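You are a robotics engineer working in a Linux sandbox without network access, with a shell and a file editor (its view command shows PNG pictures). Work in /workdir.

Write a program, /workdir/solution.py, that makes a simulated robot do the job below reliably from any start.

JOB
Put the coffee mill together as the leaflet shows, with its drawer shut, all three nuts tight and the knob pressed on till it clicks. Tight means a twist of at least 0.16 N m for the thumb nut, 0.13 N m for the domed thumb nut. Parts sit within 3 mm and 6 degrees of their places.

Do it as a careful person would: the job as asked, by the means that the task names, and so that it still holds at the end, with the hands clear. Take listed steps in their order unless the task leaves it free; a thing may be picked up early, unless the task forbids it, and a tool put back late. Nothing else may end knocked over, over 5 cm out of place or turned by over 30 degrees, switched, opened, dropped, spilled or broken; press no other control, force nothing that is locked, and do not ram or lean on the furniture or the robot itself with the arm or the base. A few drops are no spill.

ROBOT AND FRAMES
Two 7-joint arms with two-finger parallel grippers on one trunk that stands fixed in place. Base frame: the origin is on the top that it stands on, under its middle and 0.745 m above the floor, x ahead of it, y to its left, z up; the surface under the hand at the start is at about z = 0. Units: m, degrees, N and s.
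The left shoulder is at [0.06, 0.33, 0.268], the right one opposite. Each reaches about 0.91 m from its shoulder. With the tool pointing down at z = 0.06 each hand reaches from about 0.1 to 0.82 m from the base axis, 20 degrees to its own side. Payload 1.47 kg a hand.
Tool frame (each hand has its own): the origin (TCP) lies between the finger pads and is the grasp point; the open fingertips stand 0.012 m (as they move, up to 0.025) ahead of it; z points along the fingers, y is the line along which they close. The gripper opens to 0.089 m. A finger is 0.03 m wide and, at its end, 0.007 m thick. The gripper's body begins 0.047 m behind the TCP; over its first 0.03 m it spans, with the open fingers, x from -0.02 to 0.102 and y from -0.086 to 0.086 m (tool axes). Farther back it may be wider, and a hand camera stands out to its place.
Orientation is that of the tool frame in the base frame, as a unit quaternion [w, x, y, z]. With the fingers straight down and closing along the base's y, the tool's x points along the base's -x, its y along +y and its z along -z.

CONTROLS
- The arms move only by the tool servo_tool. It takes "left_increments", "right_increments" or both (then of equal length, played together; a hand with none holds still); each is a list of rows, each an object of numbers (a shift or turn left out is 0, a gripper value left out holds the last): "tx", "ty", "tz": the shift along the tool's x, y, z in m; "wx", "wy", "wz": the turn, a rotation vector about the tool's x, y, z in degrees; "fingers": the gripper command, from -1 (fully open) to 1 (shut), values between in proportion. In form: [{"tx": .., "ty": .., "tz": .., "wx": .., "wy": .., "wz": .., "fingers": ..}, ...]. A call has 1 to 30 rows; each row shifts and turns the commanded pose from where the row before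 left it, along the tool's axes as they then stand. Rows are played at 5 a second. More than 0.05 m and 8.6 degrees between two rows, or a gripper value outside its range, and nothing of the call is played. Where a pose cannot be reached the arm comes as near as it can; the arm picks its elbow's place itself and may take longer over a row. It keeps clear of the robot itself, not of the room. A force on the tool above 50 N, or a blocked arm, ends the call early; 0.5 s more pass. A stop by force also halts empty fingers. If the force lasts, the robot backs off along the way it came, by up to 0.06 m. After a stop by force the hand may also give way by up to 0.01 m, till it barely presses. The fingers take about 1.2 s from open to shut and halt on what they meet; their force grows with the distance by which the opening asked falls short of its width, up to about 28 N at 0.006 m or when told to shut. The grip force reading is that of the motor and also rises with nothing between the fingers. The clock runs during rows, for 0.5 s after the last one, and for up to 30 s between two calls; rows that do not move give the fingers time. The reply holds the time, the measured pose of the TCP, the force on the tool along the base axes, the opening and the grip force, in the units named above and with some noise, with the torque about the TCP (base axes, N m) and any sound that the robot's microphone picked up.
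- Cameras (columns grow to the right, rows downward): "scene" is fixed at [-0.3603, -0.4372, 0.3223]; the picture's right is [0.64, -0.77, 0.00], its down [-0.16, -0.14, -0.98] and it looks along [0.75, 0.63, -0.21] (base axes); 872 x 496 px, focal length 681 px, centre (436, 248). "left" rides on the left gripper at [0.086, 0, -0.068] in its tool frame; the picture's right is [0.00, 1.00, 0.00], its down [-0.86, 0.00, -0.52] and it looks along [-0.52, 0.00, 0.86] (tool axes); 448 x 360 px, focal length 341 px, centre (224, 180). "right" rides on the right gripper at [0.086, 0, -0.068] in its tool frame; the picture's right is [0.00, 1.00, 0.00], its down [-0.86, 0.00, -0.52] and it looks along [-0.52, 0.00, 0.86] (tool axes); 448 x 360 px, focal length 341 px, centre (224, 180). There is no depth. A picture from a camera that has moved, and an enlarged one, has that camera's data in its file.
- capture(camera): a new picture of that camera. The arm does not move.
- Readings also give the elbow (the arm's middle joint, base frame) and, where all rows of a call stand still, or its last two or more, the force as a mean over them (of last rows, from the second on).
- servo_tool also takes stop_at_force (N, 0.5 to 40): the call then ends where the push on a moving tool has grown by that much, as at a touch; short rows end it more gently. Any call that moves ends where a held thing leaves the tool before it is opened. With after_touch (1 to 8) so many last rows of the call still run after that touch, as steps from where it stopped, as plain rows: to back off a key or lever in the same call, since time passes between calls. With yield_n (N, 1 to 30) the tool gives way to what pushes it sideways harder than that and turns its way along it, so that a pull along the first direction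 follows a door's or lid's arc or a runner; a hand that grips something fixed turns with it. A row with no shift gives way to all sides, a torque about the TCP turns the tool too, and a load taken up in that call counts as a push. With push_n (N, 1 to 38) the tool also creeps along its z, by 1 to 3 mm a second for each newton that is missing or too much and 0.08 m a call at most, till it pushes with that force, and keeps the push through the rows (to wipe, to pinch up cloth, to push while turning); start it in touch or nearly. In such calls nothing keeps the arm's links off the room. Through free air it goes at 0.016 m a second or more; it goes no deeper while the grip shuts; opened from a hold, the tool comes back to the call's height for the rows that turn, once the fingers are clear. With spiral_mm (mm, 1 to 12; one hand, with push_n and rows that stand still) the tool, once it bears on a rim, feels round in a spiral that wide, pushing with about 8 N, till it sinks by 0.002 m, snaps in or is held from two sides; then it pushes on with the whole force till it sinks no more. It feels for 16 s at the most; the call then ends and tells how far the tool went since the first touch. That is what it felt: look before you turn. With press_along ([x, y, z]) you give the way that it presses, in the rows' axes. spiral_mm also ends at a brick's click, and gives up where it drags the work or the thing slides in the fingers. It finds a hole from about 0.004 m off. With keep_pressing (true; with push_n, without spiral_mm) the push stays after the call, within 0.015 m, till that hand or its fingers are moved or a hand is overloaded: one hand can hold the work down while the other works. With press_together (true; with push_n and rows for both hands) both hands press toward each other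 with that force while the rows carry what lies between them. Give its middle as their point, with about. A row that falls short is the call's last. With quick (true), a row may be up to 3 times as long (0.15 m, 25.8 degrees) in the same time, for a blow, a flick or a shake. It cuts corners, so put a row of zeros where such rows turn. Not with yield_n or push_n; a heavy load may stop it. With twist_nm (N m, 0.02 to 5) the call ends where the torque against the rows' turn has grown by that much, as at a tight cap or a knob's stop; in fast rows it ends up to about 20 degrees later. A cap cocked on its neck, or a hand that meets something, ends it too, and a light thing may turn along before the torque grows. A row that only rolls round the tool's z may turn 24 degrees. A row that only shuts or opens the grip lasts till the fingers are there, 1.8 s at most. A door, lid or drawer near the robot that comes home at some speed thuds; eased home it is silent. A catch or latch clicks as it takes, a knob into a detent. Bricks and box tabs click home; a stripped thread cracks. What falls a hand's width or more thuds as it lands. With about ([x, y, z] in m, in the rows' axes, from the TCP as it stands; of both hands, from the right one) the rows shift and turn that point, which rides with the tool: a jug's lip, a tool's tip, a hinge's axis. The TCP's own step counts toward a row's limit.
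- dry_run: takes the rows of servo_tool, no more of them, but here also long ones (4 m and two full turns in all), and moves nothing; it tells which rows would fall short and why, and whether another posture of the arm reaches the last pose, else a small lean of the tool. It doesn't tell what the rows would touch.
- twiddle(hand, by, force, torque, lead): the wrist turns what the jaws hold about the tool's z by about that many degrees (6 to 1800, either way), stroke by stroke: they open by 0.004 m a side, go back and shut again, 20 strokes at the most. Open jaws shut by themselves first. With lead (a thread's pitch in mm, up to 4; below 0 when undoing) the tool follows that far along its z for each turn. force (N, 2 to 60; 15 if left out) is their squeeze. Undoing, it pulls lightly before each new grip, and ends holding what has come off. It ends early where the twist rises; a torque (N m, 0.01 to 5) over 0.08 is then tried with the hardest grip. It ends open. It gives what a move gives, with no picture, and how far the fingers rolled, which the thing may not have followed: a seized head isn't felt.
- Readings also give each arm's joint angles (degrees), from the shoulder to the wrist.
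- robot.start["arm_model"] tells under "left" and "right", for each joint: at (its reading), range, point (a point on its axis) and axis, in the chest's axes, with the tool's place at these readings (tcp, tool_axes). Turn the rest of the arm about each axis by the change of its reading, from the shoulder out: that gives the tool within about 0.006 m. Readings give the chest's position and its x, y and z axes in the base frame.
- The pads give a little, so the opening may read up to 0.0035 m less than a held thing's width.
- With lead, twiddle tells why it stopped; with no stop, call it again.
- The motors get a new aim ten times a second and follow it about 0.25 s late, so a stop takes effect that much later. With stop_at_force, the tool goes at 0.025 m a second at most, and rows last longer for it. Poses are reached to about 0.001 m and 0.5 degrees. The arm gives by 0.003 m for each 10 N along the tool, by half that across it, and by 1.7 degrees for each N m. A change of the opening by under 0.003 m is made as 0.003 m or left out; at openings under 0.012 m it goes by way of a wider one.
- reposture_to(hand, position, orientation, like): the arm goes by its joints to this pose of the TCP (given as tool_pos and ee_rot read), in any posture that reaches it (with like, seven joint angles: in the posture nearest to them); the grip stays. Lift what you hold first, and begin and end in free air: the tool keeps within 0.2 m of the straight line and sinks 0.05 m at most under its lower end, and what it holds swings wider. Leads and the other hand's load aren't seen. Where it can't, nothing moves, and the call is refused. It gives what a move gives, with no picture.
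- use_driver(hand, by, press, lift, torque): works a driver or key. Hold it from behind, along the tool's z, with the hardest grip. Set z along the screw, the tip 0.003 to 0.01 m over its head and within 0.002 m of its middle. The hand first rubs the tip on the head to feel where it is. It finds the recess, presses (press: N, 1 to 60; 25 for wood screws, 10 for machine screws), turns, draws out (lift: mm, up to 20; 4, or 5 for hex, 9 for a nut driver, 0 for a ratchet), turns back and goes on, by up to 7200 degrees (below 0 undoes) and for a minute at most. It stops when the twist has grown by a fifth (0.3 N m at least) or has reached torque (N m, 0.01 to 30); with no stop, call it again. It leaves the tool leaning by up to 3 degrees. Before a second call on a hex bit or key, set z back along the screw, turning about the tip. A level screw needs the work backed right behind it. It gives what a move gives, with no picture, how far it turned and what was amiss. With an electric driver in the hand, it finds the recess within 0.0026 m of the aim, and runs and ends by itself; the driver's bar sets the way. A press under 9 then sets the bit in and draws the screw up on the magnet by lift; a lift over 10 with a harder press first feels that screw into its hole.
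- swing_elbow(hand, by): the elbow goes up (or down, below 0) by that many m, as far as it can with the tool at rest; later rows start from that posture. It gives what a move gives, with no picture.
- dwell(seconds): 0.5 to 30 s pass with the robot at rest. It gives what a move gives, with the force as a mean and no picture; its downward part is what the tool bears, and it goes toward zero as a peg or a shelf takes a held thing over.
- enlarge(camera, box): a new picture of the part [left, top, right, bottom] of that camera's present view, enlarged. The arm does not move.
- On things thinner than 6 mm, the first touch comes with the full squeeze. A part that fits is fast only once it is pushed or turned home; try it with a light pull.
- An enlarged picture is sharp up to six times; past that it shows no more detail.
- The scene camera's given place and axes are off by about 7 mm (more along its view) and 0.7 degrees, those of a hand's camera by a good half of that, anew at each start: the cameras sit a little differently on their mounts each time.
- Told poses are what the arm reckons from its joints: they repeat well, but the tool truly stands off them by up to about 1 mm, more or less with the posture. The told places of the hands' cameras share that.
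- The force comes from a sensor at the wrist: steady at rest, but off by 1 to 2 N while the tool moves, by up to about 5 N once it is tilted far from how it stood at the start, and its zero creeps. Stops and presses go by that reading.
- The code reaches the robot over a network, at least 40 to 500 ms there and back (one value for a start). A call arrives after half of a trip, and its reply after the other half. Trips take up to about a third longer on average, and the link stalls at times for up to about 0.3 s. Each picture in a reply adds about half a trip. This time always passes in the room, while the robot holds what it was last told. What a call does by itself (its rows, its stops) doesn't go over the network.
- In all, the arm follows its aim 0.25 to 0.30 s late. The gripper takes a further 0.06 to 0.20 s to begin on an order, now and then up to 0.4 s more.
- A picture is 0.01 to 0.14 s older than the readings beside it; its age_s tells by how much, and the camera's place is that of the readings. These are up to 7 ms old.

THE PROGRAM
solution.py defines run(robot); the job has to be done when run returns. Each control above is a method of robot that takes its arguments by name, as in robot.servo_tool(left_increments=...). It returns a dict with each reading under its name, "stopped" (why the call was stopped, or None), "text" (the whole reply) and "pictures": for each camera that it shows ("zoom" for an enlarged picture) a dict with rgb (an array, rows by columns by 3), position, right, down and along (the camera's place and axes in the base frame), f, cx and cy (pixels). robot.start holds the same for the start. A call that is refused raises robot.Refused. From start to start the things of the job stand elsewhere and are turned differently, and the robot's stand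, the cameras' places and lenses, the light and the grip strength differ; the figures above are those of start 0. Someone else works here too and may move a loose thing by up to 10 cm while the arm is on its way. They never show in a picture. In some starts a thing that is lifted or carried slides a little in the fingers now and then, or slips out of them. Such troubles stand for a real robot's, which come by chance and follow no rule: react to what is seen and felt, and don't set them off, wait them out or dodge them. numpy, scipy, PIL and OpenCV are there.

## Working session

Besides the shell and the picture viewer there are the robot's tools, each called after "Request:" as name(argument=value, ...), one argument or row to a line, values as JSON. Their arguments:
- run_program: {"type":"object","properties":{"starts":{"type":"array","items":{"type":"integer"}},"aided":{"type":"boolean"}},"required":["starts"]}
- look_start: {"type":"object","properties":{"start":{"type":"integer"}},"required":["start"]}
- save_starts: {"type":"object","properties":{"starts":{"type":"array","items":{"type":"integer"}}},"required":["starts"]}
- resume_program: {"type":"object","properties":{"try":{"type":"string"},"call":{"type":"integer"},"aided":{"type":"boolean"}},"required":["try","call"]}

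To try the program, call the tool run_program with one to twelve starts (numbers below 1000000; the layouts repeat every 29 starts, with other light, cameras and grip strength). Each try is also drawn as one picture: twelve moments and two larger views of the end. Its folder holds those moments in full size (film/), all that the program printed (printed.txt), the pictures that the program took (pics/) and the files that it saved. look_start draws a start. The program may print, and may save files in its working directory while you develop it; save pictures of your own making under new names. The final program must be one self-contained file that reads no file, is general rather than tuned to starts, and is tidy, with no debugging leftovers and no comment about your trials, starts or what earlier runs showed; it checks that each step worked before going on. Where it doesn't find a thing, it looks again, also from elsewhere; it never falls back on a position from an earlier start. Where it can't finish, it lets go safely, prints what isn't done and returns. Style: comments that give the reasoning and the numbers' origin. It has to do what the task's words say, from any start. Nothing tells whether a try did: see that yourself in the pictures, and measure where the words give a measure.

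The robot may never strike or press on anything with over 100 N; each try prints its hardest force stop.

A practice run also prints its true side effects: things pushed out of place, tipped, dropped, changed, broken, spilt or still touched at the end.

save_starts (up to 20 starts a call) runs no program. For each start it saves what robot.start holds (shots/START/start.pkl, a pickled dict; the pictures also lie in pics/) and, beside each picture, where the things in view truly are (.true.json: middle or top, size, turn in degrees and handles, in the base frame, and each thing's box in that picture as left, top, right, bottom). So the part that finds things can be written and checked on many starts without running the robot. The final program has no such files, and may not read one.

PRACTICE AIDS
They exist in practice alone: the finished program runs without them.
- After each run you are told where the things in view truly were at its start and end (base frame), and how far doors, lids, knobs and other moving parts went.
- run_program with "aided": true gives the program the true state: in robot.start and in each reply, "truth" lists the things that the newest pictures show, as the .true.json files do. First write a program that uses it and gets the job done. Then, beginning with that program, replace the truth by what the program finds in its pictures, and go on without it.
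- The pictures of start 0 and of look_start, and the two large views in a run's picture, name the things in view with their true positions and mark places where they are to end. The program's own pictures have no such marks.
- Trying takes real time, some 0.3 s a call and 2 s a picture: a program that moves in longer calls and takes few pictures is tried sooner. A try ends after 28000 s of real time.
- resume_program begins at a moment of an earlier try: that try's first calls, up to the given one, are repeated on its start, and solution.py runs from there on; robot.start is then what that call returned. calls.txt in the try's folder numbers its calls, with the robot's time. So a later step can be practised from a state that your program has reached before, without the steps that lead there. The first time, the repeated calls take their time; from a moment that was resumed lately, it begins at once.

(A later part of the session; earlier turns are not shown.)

Request:
run_program(
  starts=[2,6,8,9,10,11,12,13],
  aided=true,
)

```text
start 2: the program ran to its end; ended at 273 s after 153 calls; force stops 0; side effects: none; picture: runs/027_start2/film.png
truly, at the start (base frame, m): mill case middle [0.34, 0.09, 0.071], turned -90.0 degrees; grounds drawer middle [0.218, 0.422, 0.03], turned -170.0 degrees; burr spindle middle [0.257, 0.212, 0.066], turned 13.0 degrees; burr ring middle [0.282, 0.294, 0.024], turned 71.0 degrees; copper hopper middle [0.442, 0.392, 0.031], turned -77.0 degrees; bridge bar middle [0.38, -0.13, 0.022], turned -90.0 degrees; half lid middle [0.5, -0.041, 0.018], turned -93.0 degrees; half lid middle [0.521, -0.169, 0.018], turned -164.0 degrees; notched wheel middle [0.225, -0.084, 0.016], turned 146.0 degrees; mill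 crank middle [0.308, -0.163, 0.022], turned -90.0 degrees; thumb nut middle [0.357, -0.035, 0.017], turned 12.0 degrees; thumb nut middle [0.365, -0.281, 0.008], turned 168.0 degrees; crank knob middle [0.16, -0.22, 0.014], turned -142.0 degrees; domed thumb nut middle [0.184, -0.161, 0.01], turned 44.0 degrees; crank board middle [0.35, -0.13, 0.009], turned -90.0 degrees; mill leaflet middle [0.63, 0.21, 0.133], turned -90.0 degrees
truly, at the end (base frame, m): mill case middle [0.34, 0.09, 0.071], turned -90.0 degrees; grounds drawer middle [0.218, 0.422, 0.03], turned -170.0 degrees; burr spindle middle [0.257, 0.212, 0.066], turned 13.0 degrees; burr ring middle [0.282, 0.294, 0.024], turned 71.0 degrees; copper hopper middle [0.442, 0.392, 0.031], turned -77.0 degrees; bridge bar middle [0.38, -0.13, 0.022], turned -90.0 degrees; half lid middle [0.5, -0.041, 0.018], turned -93.0 degrees; half lid middle [0.521, -0.169, 0.018], turned -164.0 degrees; notched wheel middle [0.225, -0.084, 0.016], turned 146.0 degrees; mill crank middle [0.308, -0.163, 0.022], turned -90.0 degrees; thumb nut middle [0.357, -0.035, 0.017], turned 12.0 degrees; thumb nut middle [0.365, -0.281, 0.008], turned 168.0 degrees; crank knob middle [0.16, -0.22, 0.014], turned -142.0 degrees; domed thumb nut middle [0.184, -0.161, 0.01], turned 44.0 degrees; crank board middle [0.35, -0.13, 0.009], turned -90.0 degrees; mill leaflet middle [0.63, 0.21, 0.133], turned -90.0 degrees
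#57 mount right [-1.3  2.7  2.5] [-0.2 -0.   0. ] [349.3  89.1   0. ] 0.76 
#66 mount left [-1.2  0.7 -4.4] [ 0.1 -0.2  0.2] [348.4  89.2   0. ] 0.78 
#72 candidate drawer [212. 464.] (0, 0) 0.64 
#79 candidate hopper [444. 392.] (0, 0) 0.81 
#87 candidate bridge bar [ 380. -132.] (0, 0) 0.83 
#93 candidate spindle [256. 216.] (0, 0) 0.76 
#100 candidate crank [ 308. -164.] (0, 0) 0.72 
#107 candidate half lid [ 524. -168.] (0, 0) 0.77 
#115 candidate burr ring [280. 292.] (0, 0) 0.77 
#121 candidate knob [ 164. -224.] (0, 180) 0.69 
#126 candidate notched wheel [228. -84.] (0, 180) 0.86 
#131 candidate domed nut [ 188. -160.] (0, 180) 0.86 
#138 candidate thumb nut [ 368. -284.] (0, 180) 0.86 
#145 candidate thumb nut [360. -36.] (0, 180) 0.92 
#152 candidate half lid [500. -40.] (0, 40) 0.76 
drawer ([219.0, 421.0, 30.0], 0); spindle ([257.0, 212.0, 67.0], 0); burr ring ([282.0, 293.0, 25.0], 0); hopper ([442.0, 392.0, 32.0], 0); bridge bar ([381.0, -131.0, 22.0], 2); thumb nut ([366.0, -283.0, 9.0], 171); thumb nut ([358.0, -36.0, 17.0], 0); half lid ([522.0, -171.0, 18.0], 12); half lid ([500.0, -42.0, 16.0], 23); notched wheel ([226.0, -85.0, 16.0], 0); crank ([309.0, -165.0, 22.0], 0); domed nut ([185.0, -162.0, 11.0], 157); knob ([161.0, -222.0, 14.0], 90); [([351.0, -131.0], False), ([350.0, 309.0], True)] [533.38 209.57]
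=== saved found at call 153  t=273.2 cpu=55
real 390 MB 405
ABORT as planned
real 390 cpu 55

start 6: the program ran to its end; ended at 229 s after 157 calls; force stops 0; side effects: none; picture: runs/027_start6/film.png
truly, at the start (base frame, m): mill case middle [0.284, 0.09, 0.071], turned 180.0 degrees; grounds drawer middle [0.225, 0.37, 0.03], turned 88.0 degrees; burr spindle middle [0.465, 0.224, 0.066], turned 179.0 degrees; burr ring middle [0.316, 0.278, 0.024], turned -22.0 degrees; copper hopper middle [0.448, 0.385, 0.031], turned -73.0 degrees; bridge bar middle [0.38, -0.13, 0.022], turned -90.0 degrees; half lid middle [0.478, 0.006, 0.02], turned -51.0 degrees; half lid middle [0.507, -0.144, 0.017], turned -109.0 degrees; mill crank middle [0.303, -0.133, 0.022], turned 64.0 degrees; thumb nut middle [0.307, -0.219, 0.017], turned -52.0 degrees; crank knob middle [0.194, -0.22, 0.014], turned 135.0 degrees; domed thumb nut middle [0.229, -0.156, 0.02], turned -11.0 degrees; mill leaflet middle [0.63, 0.21, 0.133], turned -90.0 degrees; crank board middle [0.35, -0.13, 0.009], turned -90.0 degrees; hopper board middle [0.35, 0.31, 0.013], turned -90.0 degrees; yellow t-shirt middle [0.443, -0.378, 0.032], its own corners (two of the hem, then the upper outer ends) [[0.364, -0.383, 0.001], [0.436, -0.375, 0.001], [0.492, -0.477, 0.001], [0.388, -0.302, 0.001]], the middle of its top edge [0.527, -0.401, 0.005], 20% lying open
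truly, at the end (base frame, m): mill case middle [0.284, 0.09, 0.071], turned 180.0 degrees; grounds drawer middle [0.225, 0.37, 0.03], turned 88.0 degrees; burr spindle middle [0.465, 0.224, 0.066], turned 179.0 degrees; burr ring middle [0.316, 0.278, 0.024], turned -22.0 degrees; copper hopper middle [0.448, 0.385, 0.031], turned -73.0 degrees; bridge bar middle [0.38, -0.13, 0.022], turned -90.0 degrees; half lid middle [0.478, 0.006, 0.02], turned -51.0 degrees; half lid middle [0.507, -0.144, 0.017], turned -109.0 degrees; notched wheel middle [0.308, -0.045, 0.016], turned -90.0 degrees; mill crank middle [0.303, -0.133, 0.022], turned 64.0 degrees; thumb nut middle [0.245, -0.04, 0.017], turned -90.0 degrees; thumb nut middle [0.307, -0.219, 0.017], turned -52.0 degrees; crank knob middle [0.194, -0.22, 0.014], turned 135.0 degrees; domed thumb nut middle [0.229, -0.156, 0.02], turned -11.0 degrees; yellow t-shirt middle [0.443, -0.378, 0.032], its own corners (two of the hem, then the upper outer ends) [[0.364, -0.383, 0.001], [0.436, -0.375, 0.001], [0.492, -0.477, 0.001], [0.388, -0.302, 0.001]], the middle of its top edge [0.527, -0.401, 0.005], 20% lying open; crank board middle [0.35, -0.13, 0.009], turned -90.0 degrees
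#57 mount right [ 0.8 -3.5 -0. ] [-0.3 -0.1  0. ] [285.5  83.7   0. ] 0.73 
#66 mount left [-1.4 -2.3 -2.3] [-0.1 -0.1  0.3] [285.7  81.2   0. ] 0.75 
#72 candidate drawer [268. 368.] (0, 0) 0.62 
#79 candidate hopper [452. 388.] (0, 0) 0.84 
#87 candidate bridge bar [ 384. -132.] (0, 0) 0.83 
#93 candidate spindle [468. 224.] (0, 0) 0.75 
#100 candidate crank [ 304. -132.] (0, 0) 0.67 
#107 candidate half lid [476.   4.] (0, 0) 0.69 
#114 candidate half lid [ 504. -140.] (0, 0) 0.71 
#122 candidate burr ring [316. 280.] (0, 0) 0.74 
#130 candidate knob [ 200. -224.] (0, 180) 0.64 
#137 candidate notched wheel [312. -44.] (0, 180) 0.85 
#144 candidate domed nut [ 232. -156.] (0, 180) 0.82 
#149 candidate thumb nut [248. -40.] (0, 180) 0.87 
#156 candidate thumb nut [ 312. -220.] (0, 180) 0.87 
drawer ([226.0, 370.0, 29.0], 0); spindle ([467.0, 224.0, 66.0], 0); burr ring ([318.0, 278.0, 24.0], 0); hopper ([449.0, 386.0, 31.0], 0); bridge bar ([382.0, -129.0, 22.0], 2); thumb nut ([246.0, -39.0, 17.0], 0); thumb nut ([309.0, -218.0, 17.0], 0); half lid ([479.0, 7.0, 20.0], 14); half lid ([509.0, -142.0, 17.0], 18); notched wheel ([309.0, -44.0, 16.0], 0); crank ([305.0, -132.0, 21.0], 0); domed nut ([231.0, -155.0, 19.0], 0); knob ([195.0, -219.0, 14.0], 90); [([353.0, -130.0], False), ([352.0, 310.0], True)] [534.93 211.27]
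=== saved found at call 157  t=229.1 cpu=52
real 357 MB 407
ABORT as planned
real 357 cpu 52

start 8: the program ran to its end; ended at 251 s after 179 calls; force stops 0; side effects: none; picture: runs/027_start8/film.png
truly, at the start (base frame, m): mill case middle [0.271, 0.133, 0.071], turned -92.0 degrees; grounds drawer middle [0.247, 0.381, 0.03], turned -104.0 degrees; burr spindle middle [0.415, 0.233, 0.056], turned 2.0 degrees; burr ring middle [0.329, 0.284, 0.024], turned -102.0 degrees; copper hopper middle [0.407, 0.451, 0.031], turned 180.0 degrees; bridge bar middle [0.33, -0.08, 0.022], turned -90.0 degrees; half lid middle [0.401, -0.018, 0.024], turned -90.0 degrees; half lid middle [0.488, -0.169, 0.014], turned -136.0 degrees; mill crank middle [0.258, -0.113, 0.022], turned -90.0 degrees; thumb nut middle [0.195, 0.01, 0.017], turned -90.0 degrees; thumb nut middle [0.211, -0.062, 0.017], turned 42.0 degrees; domed thumb nut middle [0.195, -0.11, 0.02], turned -90.0 degrees; mill leaflet middle [0.584, 0.276, 0.133], turned -90.0 degrees; crank board middle [0.3, -0.08, 0.009], turned -90.0 degrees; hopper board middle [0.3, 0.36, 0.013], turned -90.0 degrees; yellow t-shirt middle [0.393, -0.328, 0.032], its own corners (two of the hem, then the upper outer ends) [[0.314, -0.333, 0.001], [0.386, -0.325, 0.001], [0.442, -0.427, 0.001], [0.338, -0.252, 0.001]], the middle of its top edge [0.477, -0.351, 0.005], 20% lying open
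truly, at the end (base frame, m): mill case middle [0.271, 0.133, 0.071], turned -92.0 degrees; grounds drawer middle [0.247, 0.381, 0.03], turned -104.0 degrees; burr spindle middle [0.415, 0.233, 0.056], turned 2.0 degrees; burr ring middle [0.329, 0.284, 0.024], turned -102.0 degrees; copper hopper middle [0.407, 0.451, 0.031], turned 180.0 degrees; bridge bar middle [0.33, -0.08, 0.022], turned -90.0 degrees; half lid middle [0.401, -0.018, 0.024], turned -90.0 degrees; half lid middle [0.488, -0.169, 0.014], turned -136.0 degrees; notched wheel middle [0.278, -0.024, 0.016], turned -72.0 degrees; mill crank middle [0.258, -0.113, 0.022], turned -90.0 degrees; thumb nut middle [0.195, 0.01, 0.017], turned -90.0 degrees; thumb nut middle [0.211, -0.062, 0.017], turned 42.0 degrees; crank knob middle [0.133, -0.211, 0.014], turned 14.0 degrees; domed thumb nut middle [0.195, -0.11, 0.02], turned -90.0 degrees; crank board middle [0.3, -0.08, 0.009], turned -90.0 degrees; hopper board middle [0.3, 0.36, 0.013], turned -90.0 degrees
#59 mount right [-3.6 -1.   3.6] [-0.  -0.   0.2] [279.9 132.    0. ] 0.77 
#68 mount left [-1.3  0.2  5.8] [ 0.5 -0.   0.2] [279.3 132.2   0. ] 0.76 
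#74 candidate drawer [204. 388.] (0, 0) 0.64 
#81 candidate hopper [404. 452.] (0, 0) 0.86 
#88 candidate bridge bar [332. -80.] (0, 0) 0.83 
#94 candidate spindle [416. 232.] (0, 0) 0.73 
#102 candidate crank [ 260. -116.] (0, 0) 0.71 
#109 candidate half lid [ 488. -168.] (0, 0) 0.76 
#116 candidate half lid [400. -20.] (0, 0) 0.75 
#124 candidate burr ring [328. 284.] (0, 0) 0.84 
#130 candidate knob [ 128. -216.] (0, 180) 0.71 
#137 candidate notched wheel [280. -24.] (0, 180) 0.85 
#144 candidate domed nut [ 196. -112.] (0, 180) 0.88 
#149 candidate thumb nut [212. -64.] (0, 180) 0.9 
#156 candidate thumb nut [ 328. -244.] (0, 180) 0.35 
#161 candidate thumb nut [ 428. -260.] (0, 180) 0.28 
#166 candidate thumb nut [ 308. -280.] (0, 180) 0.27 
#171 candidate thumb nut [ 308. -332.] (0, 180) 0.43 
#178 candidate thumb nut [196.   8.] (0, 180) 0.88 
drawer ([246.0, 380.0, 29.0], 0); spindle ([415.0, 232.0, 56.0], 0); burr ring ([329.0, 283.0, 23.0], 0); hopper ([407.0, 451.0, 30.0], 0); bridge bar ([330.0, -81.0, 22.0], 2); thumb nut ([211.0, -63.0, 17.0], 0); thumb nut ([195.0, 9.0, 17.0], 0); half lid ([488.0, -170.0, 14.0], 0); half lid ([401.0, -19.0, 23.0], 0); notched wheel ([278.0, -25.0, 16.0], 0); crank ([258.0, -114.0, 22.0], 0); domed nut ([195.0, -111.0, 20.0], 0); knob ([133.0, -212.0, 14.0], 90); [([301.0, -81.0], False), ([300.0, 360.0], True)] [486.83 275.39]
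=== saved found at call 179  t=251.2 cpu=57
real 374 MB 412
ABORT as planned
real 374 cpu 57

start 9: the program ran to its end; ended at 286 s after 160 calls; force stops 0; side effects: none; picture: runs/027_start9/film.png
truly, at the start (base frame, m): mill case middle [0.34, 0.09, 0.071], turned -90.0 degrees; grounds drawer middle [0.269, 0.364, 0.03], turned 72.0 degrees; burr spindle middle [0.507, 0.244, 0.043], turned 102.0 degrees; burr ring middle [0.373, 0.223, 0.024], turned -137.0 degrees; copper hopper middle [0.445, 0.39, 0.031], turned -72.0 degrees; bridge bar middle [0.38, -0.13, 0.022], turned -90.0 degrees; half lid middle [0.464, -0.024, 0.024], turned 87.0 degrees; half lid middle [0.429, -0.254, 0.024], turned -179.0 degrees; notched wheel middle [0.308, -0.045, 0.016], turned -90.0 degrees; mill crank middle [0.329, -0.153, 0.022], turned -89.0 degrees; thumb nut middle [0.233, -0.09, 0.017], turned -47.0 degrees; thumb nut middle [0.205, -0.136, 0.009], turned 166.0 degrees; crank knob middle [0.196, -0.237, 0.014], turned -67.0 degrees; domed thumb nut middle [0.535, -0.196, 0.01], turned -65.0 degrees; mill leaflet middle [0.619, 0.109, 0.133], turned -91.0 degrees; hopper board middle [0.35, 0.31, 0.013], turned -90.0 degrees
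truly, at the end (base frame, m): mill case middle [0.34, 0.09, 0.071], turned -90.0 degrees; grounds drawer middle [0.269, 0.364, 0.03], turned 72.0 degrees; burr spindle middle [0.507, 0.244, 0.043], turned 102.0 degrees; burr ring middle [0.373, 0.223, 0.024], turned -137.0 degrees; copper hopper middle [0.445, 0.39, 0.031], turned -72.0 degrees; bridge bar middle [0.38, -0.13, 0.022], turned -90.0 degrees; half lid middle [0.464, -0.024, 0.024], turned 87.0 degrees; half lid middle [0.429, -0.254, 0.024], turned -179.0 degrees; mill crank middle [0.329, -0.153, 0.022], turned -89.0 degrees; thumb nut middle [0.233, -0.09, 0.017], turned -47.0 degrees; thumb nut middle [0.205, -0.136, 0.009], turned 166.0 degrees; crank knob middle [0.196, -0.237, 0.014], turned -67.0 degrees; domed thumb nut middle [0.535, -0.196, 0.01], turned -65.0 degrees; mill leaflet middle [0.619, 0.109, 0.133], turned -91.0 degrees; hopper board middle [0.35, 0.31, 0.013], turned -90.0 degrees; yellow t-shirt middle [0.443, -0.379, 0.032], its own corners (two of the hem, then the upper outer ends) [[0.364, -0.383, 0.001], [0.436, -0.375, 0.001], [0.492, -0.477, 0.001], [0.388, -0.302, 0.001]], the middle of its top edge [0.527, -0.401, 0.005], 20% lying open
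#57 mount right [ 2.2  1.7 -7.1] [-0.4  0.  -0.1] [347.2  89.   -0. ] 0.73 
#66 mount left [-1.9  1.8  6.3] [-0.4 -0.2  0.3] [348.4  89.8   0. ] 0.78 
#72 candidate drawer [308. 352.] (0, 0) 0.6 
#79 candidate hopper [448. 392.] (0, 0) 0.83 
#87 candidate bridge bar [ 380. -132.] (0, 0) 0.83 
#92 candidate crank [ 328. -156.] (0, 0) 0.69 
#99 candidate half lid [464. -24.] (0, 0) 0.75 
#106 candidate half lid [ 432. -252.] (0, 0) 0.72 
#114 candidate burr ring [372. 224.] (0, 0) 0.81 
#122 candidate knob [ 196. -232.] (0, 180) 0.66 
#132 candidate notched wheel [308. -48.] (0, 180) 0.84 
#139 candidate domed nut [ 536. -196.] (0, 180) 0.88 
#146 candidate thumb nut [ 204. -140.] (0, 180) 0.81 
#151 candidate thumb nut [232. -92.] (0, 180) 0.86 
#159 candidate spindle [476. 244.] (0, 180) 0.73 
drawer ([268.0, 365.0, 30.0], 0); spindle ([507.0, 243.0, 43.0], 64); burr ring ([373.0, 223.0, 25.0], 0); hopper ([445.0, 390.0, 32.0], 0); bridge bar ([379.0, -131.0, 22.0], 2); thumb nut ([205.0, -138.0, 9.0], 28); thumb nut ([232.0, -91.0, 17.0], 0); half lid ([462.0, -25.0, 23.0], 0); half lid ([428.0, -254.0, 23.0], 0); notched wheel ([307.0, -46.0, 16.0], 0); crank ([328.0, -155.0, 22.0], 0); domed nut ([534.0, -196.0, 10.0], 0); knob ([196.0, -238.0, 14.0], 90); [([350.0, 309.0], True), ([350.0, -131.0], False)] [521.65 108.69]
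=== saved found at call 160  t=285.9 cpu=53
real 410 MB 410
ABORT as planned
real 410 cpu 53

start 10: the program ran to its end; ended at 298 s after 154 calls; force stops 0; side effects: none; picture: runs/027_start10/film.png
truly, at the start (base frame, m): mill case middle [0.34, 0.19, 0.071], turned -90.0 degrees; grounds drawer middle [0.256, 0.442, 0.03], turned -104.0 degrees; burr spindle middle [0.489, 0.34, 0.056], turned 11.0 degrees; burr ring middle [0.267, 0.315, 0.024], turned 121.0 degrees; copper hopper middle [0.452, 0.461, 0.031], turned -62.0 degrees; bridge bar middle [0.38, -0.03, 0.022], turned -90.0 degrees; half lid middle [0.461, 0.023, 0.024], turned 60.0 degrees; half lid middle [0.539, -0.109, 0.014], turned -125.0 degrees; notched wheel middle [0.35, 0.081, 0.016], turned -165.0 degrees; mill crank middle [0.324, -0.051, 0.022], turned 109.0 degrees; thumb nut middle [0.257, 0.075, 0.017], turned -37.0 degrees; thumb nut middle [0.198, -0.042, 0.007], turned 141.0 degrees; crank knob middle [0.145, -0.102, 0.014], turned -168.0 degrees; domed thumb nut middle [0.267, -0.009, 0.02], turned -112.0 degrees; crank board middle [0.35, -0.03, 0.009], turned -90.0 degrees; hopper board middle [0.35, 0.41, 0.013], turned -90.0 degrees
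truly, at the end (base frame, m): mill case middle [0.34, 0.19, 0.071], turned -90.0 degrees; grounds drawer middle [0.256, 0.442, 0.03], turned -104.0 degrees; burr spindle middle [0.489, 0.34, 0.056], turned 11.0 degrees; burr ring middle [0.267, 0.315, 0.024], turned 121.0 degrees; copper hopper middle [0.452, 0.461, 0.031], turned -62.0 degrees; bridge bar middle [0.38, -0.03, 0.022], turned -90.0 degrees; half lid middle [0.461, 0.023, 0.024], turned 60.0 degrees; half lid middle [0.539, -0.109, 0.014], turned -125.0 degrees; notched wheel middle [0.35, 0.081, 0.016], turned -165.0 degrees; mill crank middle [0.324, -0.051, 0.022], turned 109.0 degrees; thumb nut middle [0.257, 0.075, 0.017], turned -37.0 degrees; thumb nut middle [0.198, -0.042, 0.007], turned 141.0 degrees; crank knob middle [0.145, -0.102, 0.014], turned -168.0 degrees; domed thumb nut middle [0.267, -0.009, 0.02], turned -112.0 degrees; crank board middle [0.35, -0.03, 0.009], turned -90.0 degrees; hopper board middle [0.35, 0.41, 0.013], turned -90.0 degrees
#58 mount right [ 0.8 -0.9  2.8] [ 0.   0.  -0.1] [348.7 189.3   0. ] 0.76 
#67 mount left [ 3.6  1.4 -1.4] [-0.3 -0.1 -0.3] [347.9 189.5   0. ] 0.74 
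#73 candidate drawer [216. 452.] (0, 0) 0.64 
#80 candidate hopper [452. 464.] (0, 0) 0.85 
#88 candidate bridge bar [380. -32.] (0, 0) 0.85 
#94 candidate spindle [496. 344.] (0, 0) 0.74 
#101 candidate crank [324. -52.] (0, 0) 0.71 
#106 candidate half lid [464.  20.] (0, 0) 0.79 
#113 candidate half lid [ 536. -108.] (0, 0) 0.87 
#121 candidate burr ring [268. 316.] (0, 0) 0.78 
#129 candidate knob [ 148. -104.] (0, 180) 0.68 
#139 candidate notched wheel [352.  80.] (0, 180) 0.82 
#144 candidate domed nut [268. -12.] (0, 180) 0.88 
#149 candidate thumb nut [260.  76.] (0, 180) 0.92 
#153 candidate thumb nut [200. -44.] (0, 180) 0.89 
drawer ([256.0, 441.0, 28.0], 0); spindle ([489.0, 340.0, 56.0], 0); burr ring ([267.0, 314.0, 23.0], 0); hopper ([452.0, 461.0, 30.0], 0); bridge bar ([381.0, -31.0, 22.0], 2); thumb nut ([258.0, 74.0, 17.0], 0); thumb nut ([199.0, -43.0, 7.0], 0); half lid ([461.0, 23.0, 23.0], 0); half lid ([540.0, -110.0, 14.0], 0); notched wheel ([351.0, 80.0, 16.0], 0); crank ([325.0, -52.0, 21.0], 0); domed nut ([268.0, -10.0, 20.0], 0); knob ([146.0, -103.0, 14.0], 90); [([351.0, -31.0], False), ([350.0, 410.0], True)] [532.91 272.36]
=== saved found at call 154  t=297.8 cpu=51
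real 416 MB 406
ABORT as planned
real 416 cpu 51

start 11: the program ran to its end; ended at 300 s after 162 calls; force stops 0; side effects: none; picture: runs/027_start11/film.png
truly, at the start (base frame, m): mill case middle [0.34, 0.14, 0.071], turned -90.0 degrees; grounds drawer middle [0.231, 0.441, 0.03], turned -38.0 degrees; burr spindle middle [0.41, 0.249, 0.066], turned -5.0 degrees; burr ring middle [0.294, 0.27, 0.024], turned -14.0 degrees; copper hopper middle [0.412, 0.368, 0.031], turned -97.0 degrees; bridge bar middle [0.38, -0.08, 0.022], turned -90.0 degrees; half lid middle [0.476, 0.035, 0.024], turned 89.0 degrees; half lid middle [0.452, -0.095, 0.024], turned 65.0 degrees; notched wheel middle [0.235, -0.037, 0.016], turned 82.0 degrees; mill crank middle [0.308, -0.126, 0.022], turned 112.0 degrees; thumb nut middle [0.259, 0.037, 0.017], turned 143.0 degrees; thumb nut middle [0.536, -0.12, 0.007], turned -178.0 degrees; crank knob middle [0.219, -0.232, 0.014], turned 79.0 degrees; domed thumb nut middle [0.37, -0.213, 0.014], turned 3.0 degrees; crank board middle [0.35, -0.08, 0.009], turned -90.0 degrees; mill leaflet middle [0.622, 0.247, 0.133], turned -91.0 degrees
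truly, at the end (base frame, m): mill case middle [0.34, 0.14, 0.071], turned -90.0 degrees; grounds drawer middle [0.231, 0.441, 0.03], turned -38.0 degrees; burr spindle middle [0.41, 0.249, 0.066], turned -5.0 degrees; burr ring middle [0.294, 0.27, 0.024], turned -14.0 degrees; copper hopper middle [0.412, 0.368, 0.031], turned -97.0 degrees; bridge bar middle [0.38, -0.08, 0.022], turned -90.0 degrees; half lid middle [0.476, 0.035, 0.024], turned 89.0 degrees; half lid middle [0.452, -0.095, 0.024], turned 65.0 degrees; notched wheel middle [0.235, -0.037, 0.016], turned 82.0 degrees; mill crank middle [0.308, -0.126, 0.022], turned 112.0 degrees; thumb nut middle [0.259, 0.037, 0.017], turned 143.0 degrees; thumb nut middle [0.536, -0.12, 0.007], turned -178.0 degrees; crank knob middle [0.219, -0.232, 0.014], turned 79.0 degrees; domed thumb nut middle [0.37, -0.213, 0.014], turned 3.0 degrees; yellow t-shirt middle [0.443, -0.328, 0.032], its own corners (two of the hem, then the upper outer ends) [[0.364, -0.333, 0.001], [0.436, -0.325, 0.001], [0.492, -0.427, 0.001], [0.388, -0.252, 0.001]], the middle of its top edge [0.527, -0.351, 0.005], 20% lying open; crank board middle [0.35, -0.08, 0.009], turned -90.0 degrees
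#57 mount right [-3.4 -4.2 -4.5] [-0.1  0.2 -0.1] [348.9 138.7   0. ] 0.76 
#66 mount left [-0.6  3.6  3. ] [ 0.2 -0.4 -0.6] [348.4 139.6   0. ] 0.78 
#72 candidate drawer [204. 408.] (0, 0) 0.58 
#79 candidate hopper [412. 372.] (0, 0) 0.89 
#87 candidate bridge bar [380. -80.] (0, 0) 0.87 
#93 candidate spindle [412. 252.] (0, 0) 0.76 
#100 candidate crank [ 308. -128.] (0, 0) 0.71 
#110 candidate half lid [480.  32.] (0, 0) 0.72 
#117 candidate half lid [452. -96.] (0, 0) 0.69 
#125 candidate burr ring [296. 268.] (0, 0) 0.82 
#133 candidate knob [ 216. -236.] (0, 180) 0.87 
#140 candidate notched wheel [236. -40.] (0, 180) 0.86 
#147 candidate domed nut [ 372. -212.] (0, 180) 0.89 
#154 candidate thumb nut [260.  36.] (0, 180) 0.91 
#161 candidate thumb nut [ 540. -124.] (0, 180) 0.9 
drawer ([231.0, 440.0, 28.0], 0); spindle ([410.0, 249.0, 65.0], 0); burr ring ([294.0, 270.0, 23.0], 0); hopper ([412.0, 368.0, 30.0], 0); bridge bar ([380.0, -81.0, 22.0], 1); thumb nut ([260.0, 36.0, 17.0], 0); thumb nut ([537.0, -121.0, 7.0], 0); half lid ([477.0, 34.0, 24.0], 0); half lid ([452.0, -96.0, 24.0], 0); notched wheel ([236.0, -38.0, 16.0], 0); crank ([308.0, -127.0, 22.0], 0); domed nut ([370.0, -213.0, 14.0], 34); knob ([219.0, -233.0, 14.0], 90); [([351.0, -81.0], False), ([350.0, 360.0], True)] [525.19 247.13]
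=== saved found at call 162  t=299.9 cpu=53
real 412 MB 407
ABORT as planned
real 412 cpu 53

start 12: the program ran to its end; ended at 238 s after 155 calls; force stops 0; side effects: none; picture: runs/027_start12/film.png
truly, at the start (base frame, m): mill case middle [0.285, 0.193, 0.071], turned -87.0 degrees; grounds drawer middle [0.166, 0.489, 0.03], turned 122.0 degrees; burr spindle middle [0.43, 0.339, 0.066], turned 33.0 degrees; burr ring middle [0.281, 0.409, 0.024], turned -73.0 degrees; copper hopper middle [0.372, 0.443, 0.031], turned -94.0 degrees; bridge bar middle [0.33, -0.03, 0.022], turned -90.0 degrees; half lid middle [0.4, 0.032, 0.024], turned -90.0 degrees; half lid middle [0.476, -0.013, 0.014], turned 100.0 degrees; mill crank middle [0.211, -0.053, 0.022], turned -59.0 degrees; thumb nut middle [0.371, -0.047, 0.017], turned -80.0 degrees; crank knob middle [0.12, -0.099, 0.014], turned -74.0 degrees; domed thumb nut middle [0.149, -0.056, 0.01], turned 110.0 degrees; mill leaflet middle [0.578, 0.306, 0.133], turned -91.0 degrees; hopper board middle [0.3, 0.41, 0.013], turned -90.0 degrees; crank board middle [0.3, -0.03, 0.009], turned -90.0 degrees; red-checked towel middle [0.42, 0.636, 0.026], its own corners [[0.405, 0.616, 0.001], [0.522, 0.599, 0.007], [0.396, 0.593, 0.049], [0.288, 0.604, 0.009]], 16% lying open
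truly, at the end (base frame, m): mill case middle [0.285, 0.193, 0.071], turned -87.0 degrees; grounds drawer middle [0.166, 0.489, 0.03], turned 122.0 degrees; burr spindle middle [0.43, 0.339, 0.066], turned 33.0 degrees; burr ring middle [0.281, 0.409, 0.024], turned -73.0 degrees; copper hopper middle [0.372, 0.443, 0.031], turned -94.0 degrees; bridge bar middle [0.33, -0.03, 0.022], turned -90.0 degrees; half lid middle [0.4, 0.032, 0.024], turned -90.0 degrees; half lid middle [0.476, -0.013, 0.014], turned 100.0 degrees; notched wheel middle [0.27, 0.074, 0.016], turned 168.0 degrees; mill crank middle [0.211, -0.053, 0.022], turned -59.0 degrees; thumb nut middle [0.29, 0.014, 0.017], turned 8.0 degrees; thumb nut middle [0.371, -0.047, 0.017], turned -80.0 degrees; crank knob middle [0.12, -0.099, 0.014], turned -74.0 degrees; domed thumb nut middle [0.149, -0.056, 0.01], turned 110.0 degrees; crank board middle [0.3, -0.03, 0.009], turned -90.0 degrees; yellow t-shirt middle [0.393, -0.278, 0.032], its own corners (two of the hem, then the upper outer ends) [[0.314, -0.283, 0.001], [0.386, -0.275, 0.001], [0.442, -0.377, 0.001], [0.338, -0.202, 0.001]], the middle of its top edge [0.477, -0.301, 0.005], 20% lying open
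#57 mount right [0.9 3.6 2.7] [-0.2 -0.2 -0.2] [293.  194.3   0. ] 0.63 
#66 mount left [-2.2  0.2  0.2] [-0.2  0.1  0. ] [292.5 194.    0. ] 0.71 
#72 candidate drawer [200. 512.] (0, 0) 0.63 
#79 candidate hopper [372. 444.] (0, 0) 0.84 
#86 candidate bridge bar [328. -28.] (0, 0) 0.83 
#92 candidate spindle [428. 344.] (0, 0) 0.69 
#99 candidate crank [212. -52.] (0, 0) 0.67 
#106 candidate half lid [480. -16.] (0, 0) 0.75 
#111 candidate half lid [400.  32.] (0, 0) 0.75 
#117 candidate burr ring [280. 408.] (0, 0) 0.81 
#124 candidate knob [120. -96.] (0, 180) 0.8 
#135 candidate notched wheel [268.  76.] (0, 180) 0.84 
#142 candidate domed nut [148. -56.] (0, 180) 0.85 
#149 candidate thumb nut [284.  16.] (0, 180) 0.83 
#154 candidate thumb nut [372. -48.] (0, 180) 0.92 
drawer ([166.0, 488.0, 28.0], 0); spindle ([429.0, 340.0, 65.0], 0); burr ring ([280.0, 409.0, 23.0], 0); hopper ([372.0, 443.0, 30.0], 0); bridge bar ([330.0, -29.0, 21.0], 2); thumb nut ([289.0, 15.0, 16.0], 0); thumb nut ([371.0, -46.0, 16.0], 0); half lid ([475.0, -12.0, 14.0], 0); half lid ([400.0, 33.0, 23.0], 0); notched wheel ([270.0, 75.0, 15.0], 0); crank ([211.0, -51.0, 21.0], 0); domed nut ([149.0, -55.0, 10.0], 0); knob ([120.0, -98.0, 14.0], 90); [([301.0, -30.0], False), ([298.0, 411.0], True)] [480.55 307.63]
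=== saved found at call 155  t=237.9 cpu=51
real 370 MB 409
ABORT as planned
real 370 cpu 51

start 13: the program ran to its end; ended at 314 s after 157 calls; force stops 0; side effects: none; picture: runs/027_start13/film.png
truly, at the start (base frame, m): mill case middle [0.321, 0.094, 0.071], turned -93.0 degrees; grounds drawer middle [0.273, 0.376, 0.03], turned -90.0 degrees; burr spindle middle [0.491, 0.314, 0.015], turned 144.0 degrees; burr ring middle [0.336, 0.293, 0.024], turned -164.0 degrees; copper hopper middle [0.451, 0.394, 0.031], turned 21.0 degrees; bridge bar middle [0.38, -0.13, 0.022], turned -90.0 degrees; half lid middle [0.457, -0.036, 0.024], turned 13.0 degrees; half lid middle [0.507, -0.137, 0.014], turned 103.0 degrees; notched wheel middle [0.308, -0.025, 0.016], turned 109.0 degrees; mill crank middle [0.308, -0.163, 0.022], turned -90.0 degrees; thumb nut middle [0.245, -0.04, 0.017], turned -90.0 degrees; thumb nut middle [0.207, -0.136, 0.011], turned -118.0 degrees; crank knob middle [0.209, -0.298, 0.014], turned 88.0 degrees; domed thumb nut middle [0.268, -0.149, 0.02], turned 23.0 degrees; mill leaflet middle [0.624, 0.206, 0.133], turned -90.0 degrees; hopper board middle [0.342, 0.311, 0.013], turned -90.0 degrees
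truly, at the end (base frame, m): mill case middle [0.321, 0.094, 0.071], turned -93.0 degrees; grounds drawer middle [0.273, 0.376, 0.03], turned -90.0 degrees; burr spindle middle [0.491, 0.314, 0.015], turned 144.0 degrees; burr ring middle [0.336, 0.293, 0.024], turned -164.0 degrees; copper hopper middle [0.451, 0.394, 0.031], turned 21.0 degrees; bridge bar middle [0.38, -0.13, 0.022], turned -90.0 degrees; half lid middle [0.457, -0.036, 0.024], turned 13.0 degrees; half lid middle [0.507, -0.137, 0.014], turned 103.0 degrees; notched wheel middle [0.308, -0.025, 0.016], turned 109.0 degrees; mill crank middle [0.308, -0.163, 0.022], turned -90.0 degrees; thumb nut middle [0.245, -0.04, 0.017], turned -90.0 degrees; thumb nut middle [0.207, -0.136, 0.011], turned -118.0 degrees; crank knob middle [0.209, -0.298, 0.014], turned 88.0 degrees; domed thumb nut middle [0.268, -0.149, 0.02], turned 23.0 degrees; mill leaflet middle [0.624, 0.206, 0.133], turned -90.0 degrees; hopper board middle [0.342, 0.311, 0.013], turned -90.0 degrees
#57 mount right [ 3.4  4.2 -5.4] [-0.   0.3 -0.3] [330.5  93.5   0. ] 0.76 
#66 mount left [-2.5 -1.8 -4.1] [ 0.2 -0.2 -0.1] [329.6  93.1   0. ] 0.77 
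#72 candidate drawer [232. 376.] (0, 0) 0.64 
#79 candidate hopper [452. 396.] (0, 0) 0.87 
#87 candidate bridge bar [ 384. -132.] (0, 0) 0.87 
#92 candidate crank [ 308. -164.] (0, 0) 0.73 
#99 candidate half lid [460. -40.] (0, 0) 0.82 
#104 candidate half lid [ 512. -140.] (0, 0) 0.76 
#112 candidate burr ring [336. 292.] (0, 0) 0.83 
#118 candidate knob [ 208. -296.] (0, 180) 0.73 
#129 candidate notched wheel [308. -24.] (0, 180) 0.87 
#136 candidate domed nut [ 268. -148.] (0, 180) 0.87 
#141 candidate thumb nut [248. -40.] (0, 180) 0.9 
#148 candidate thumb nut [ 208. -136.] (0, 180) 0.91 
#156 candidate spindle [480. 284.] (0, 180) 0.69 
drawer ([273.0, 376.0, 29.0], 0); spindle ([492.0, 314.0, 16.0], 104); burr ring ([337.0, 293.0, 24.0], 0); hopper ([452.0, 394.0, 31.0], 0); bridge bar ([381.0, -130.0, 22.0], 2); thumb nut ([246.0, -40.0, 17.0], 0); thumb nut ([208.0, -136.0, 11.0], 57); half lid ([459.0, -37.0, 23.0], 0); half lid ([508.0, -138.0, 14.0], 0); notched wheel ([309.0, -25.0, 16.0], 0); crank ([309.0, -163.0, 21.0], 0); domed nut ([269.0, -149.0, 20.0], 0); knob ([211.0, -298.0, 14.0], 90); [([351.0, -131.0], False), ([344.0, 311.0], True)] [528.72 206.09]
=== saved found at call 157  t=313.3 cpu=52
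real 420 MB 410
ABORT as planned
real 420 cpu 52
```

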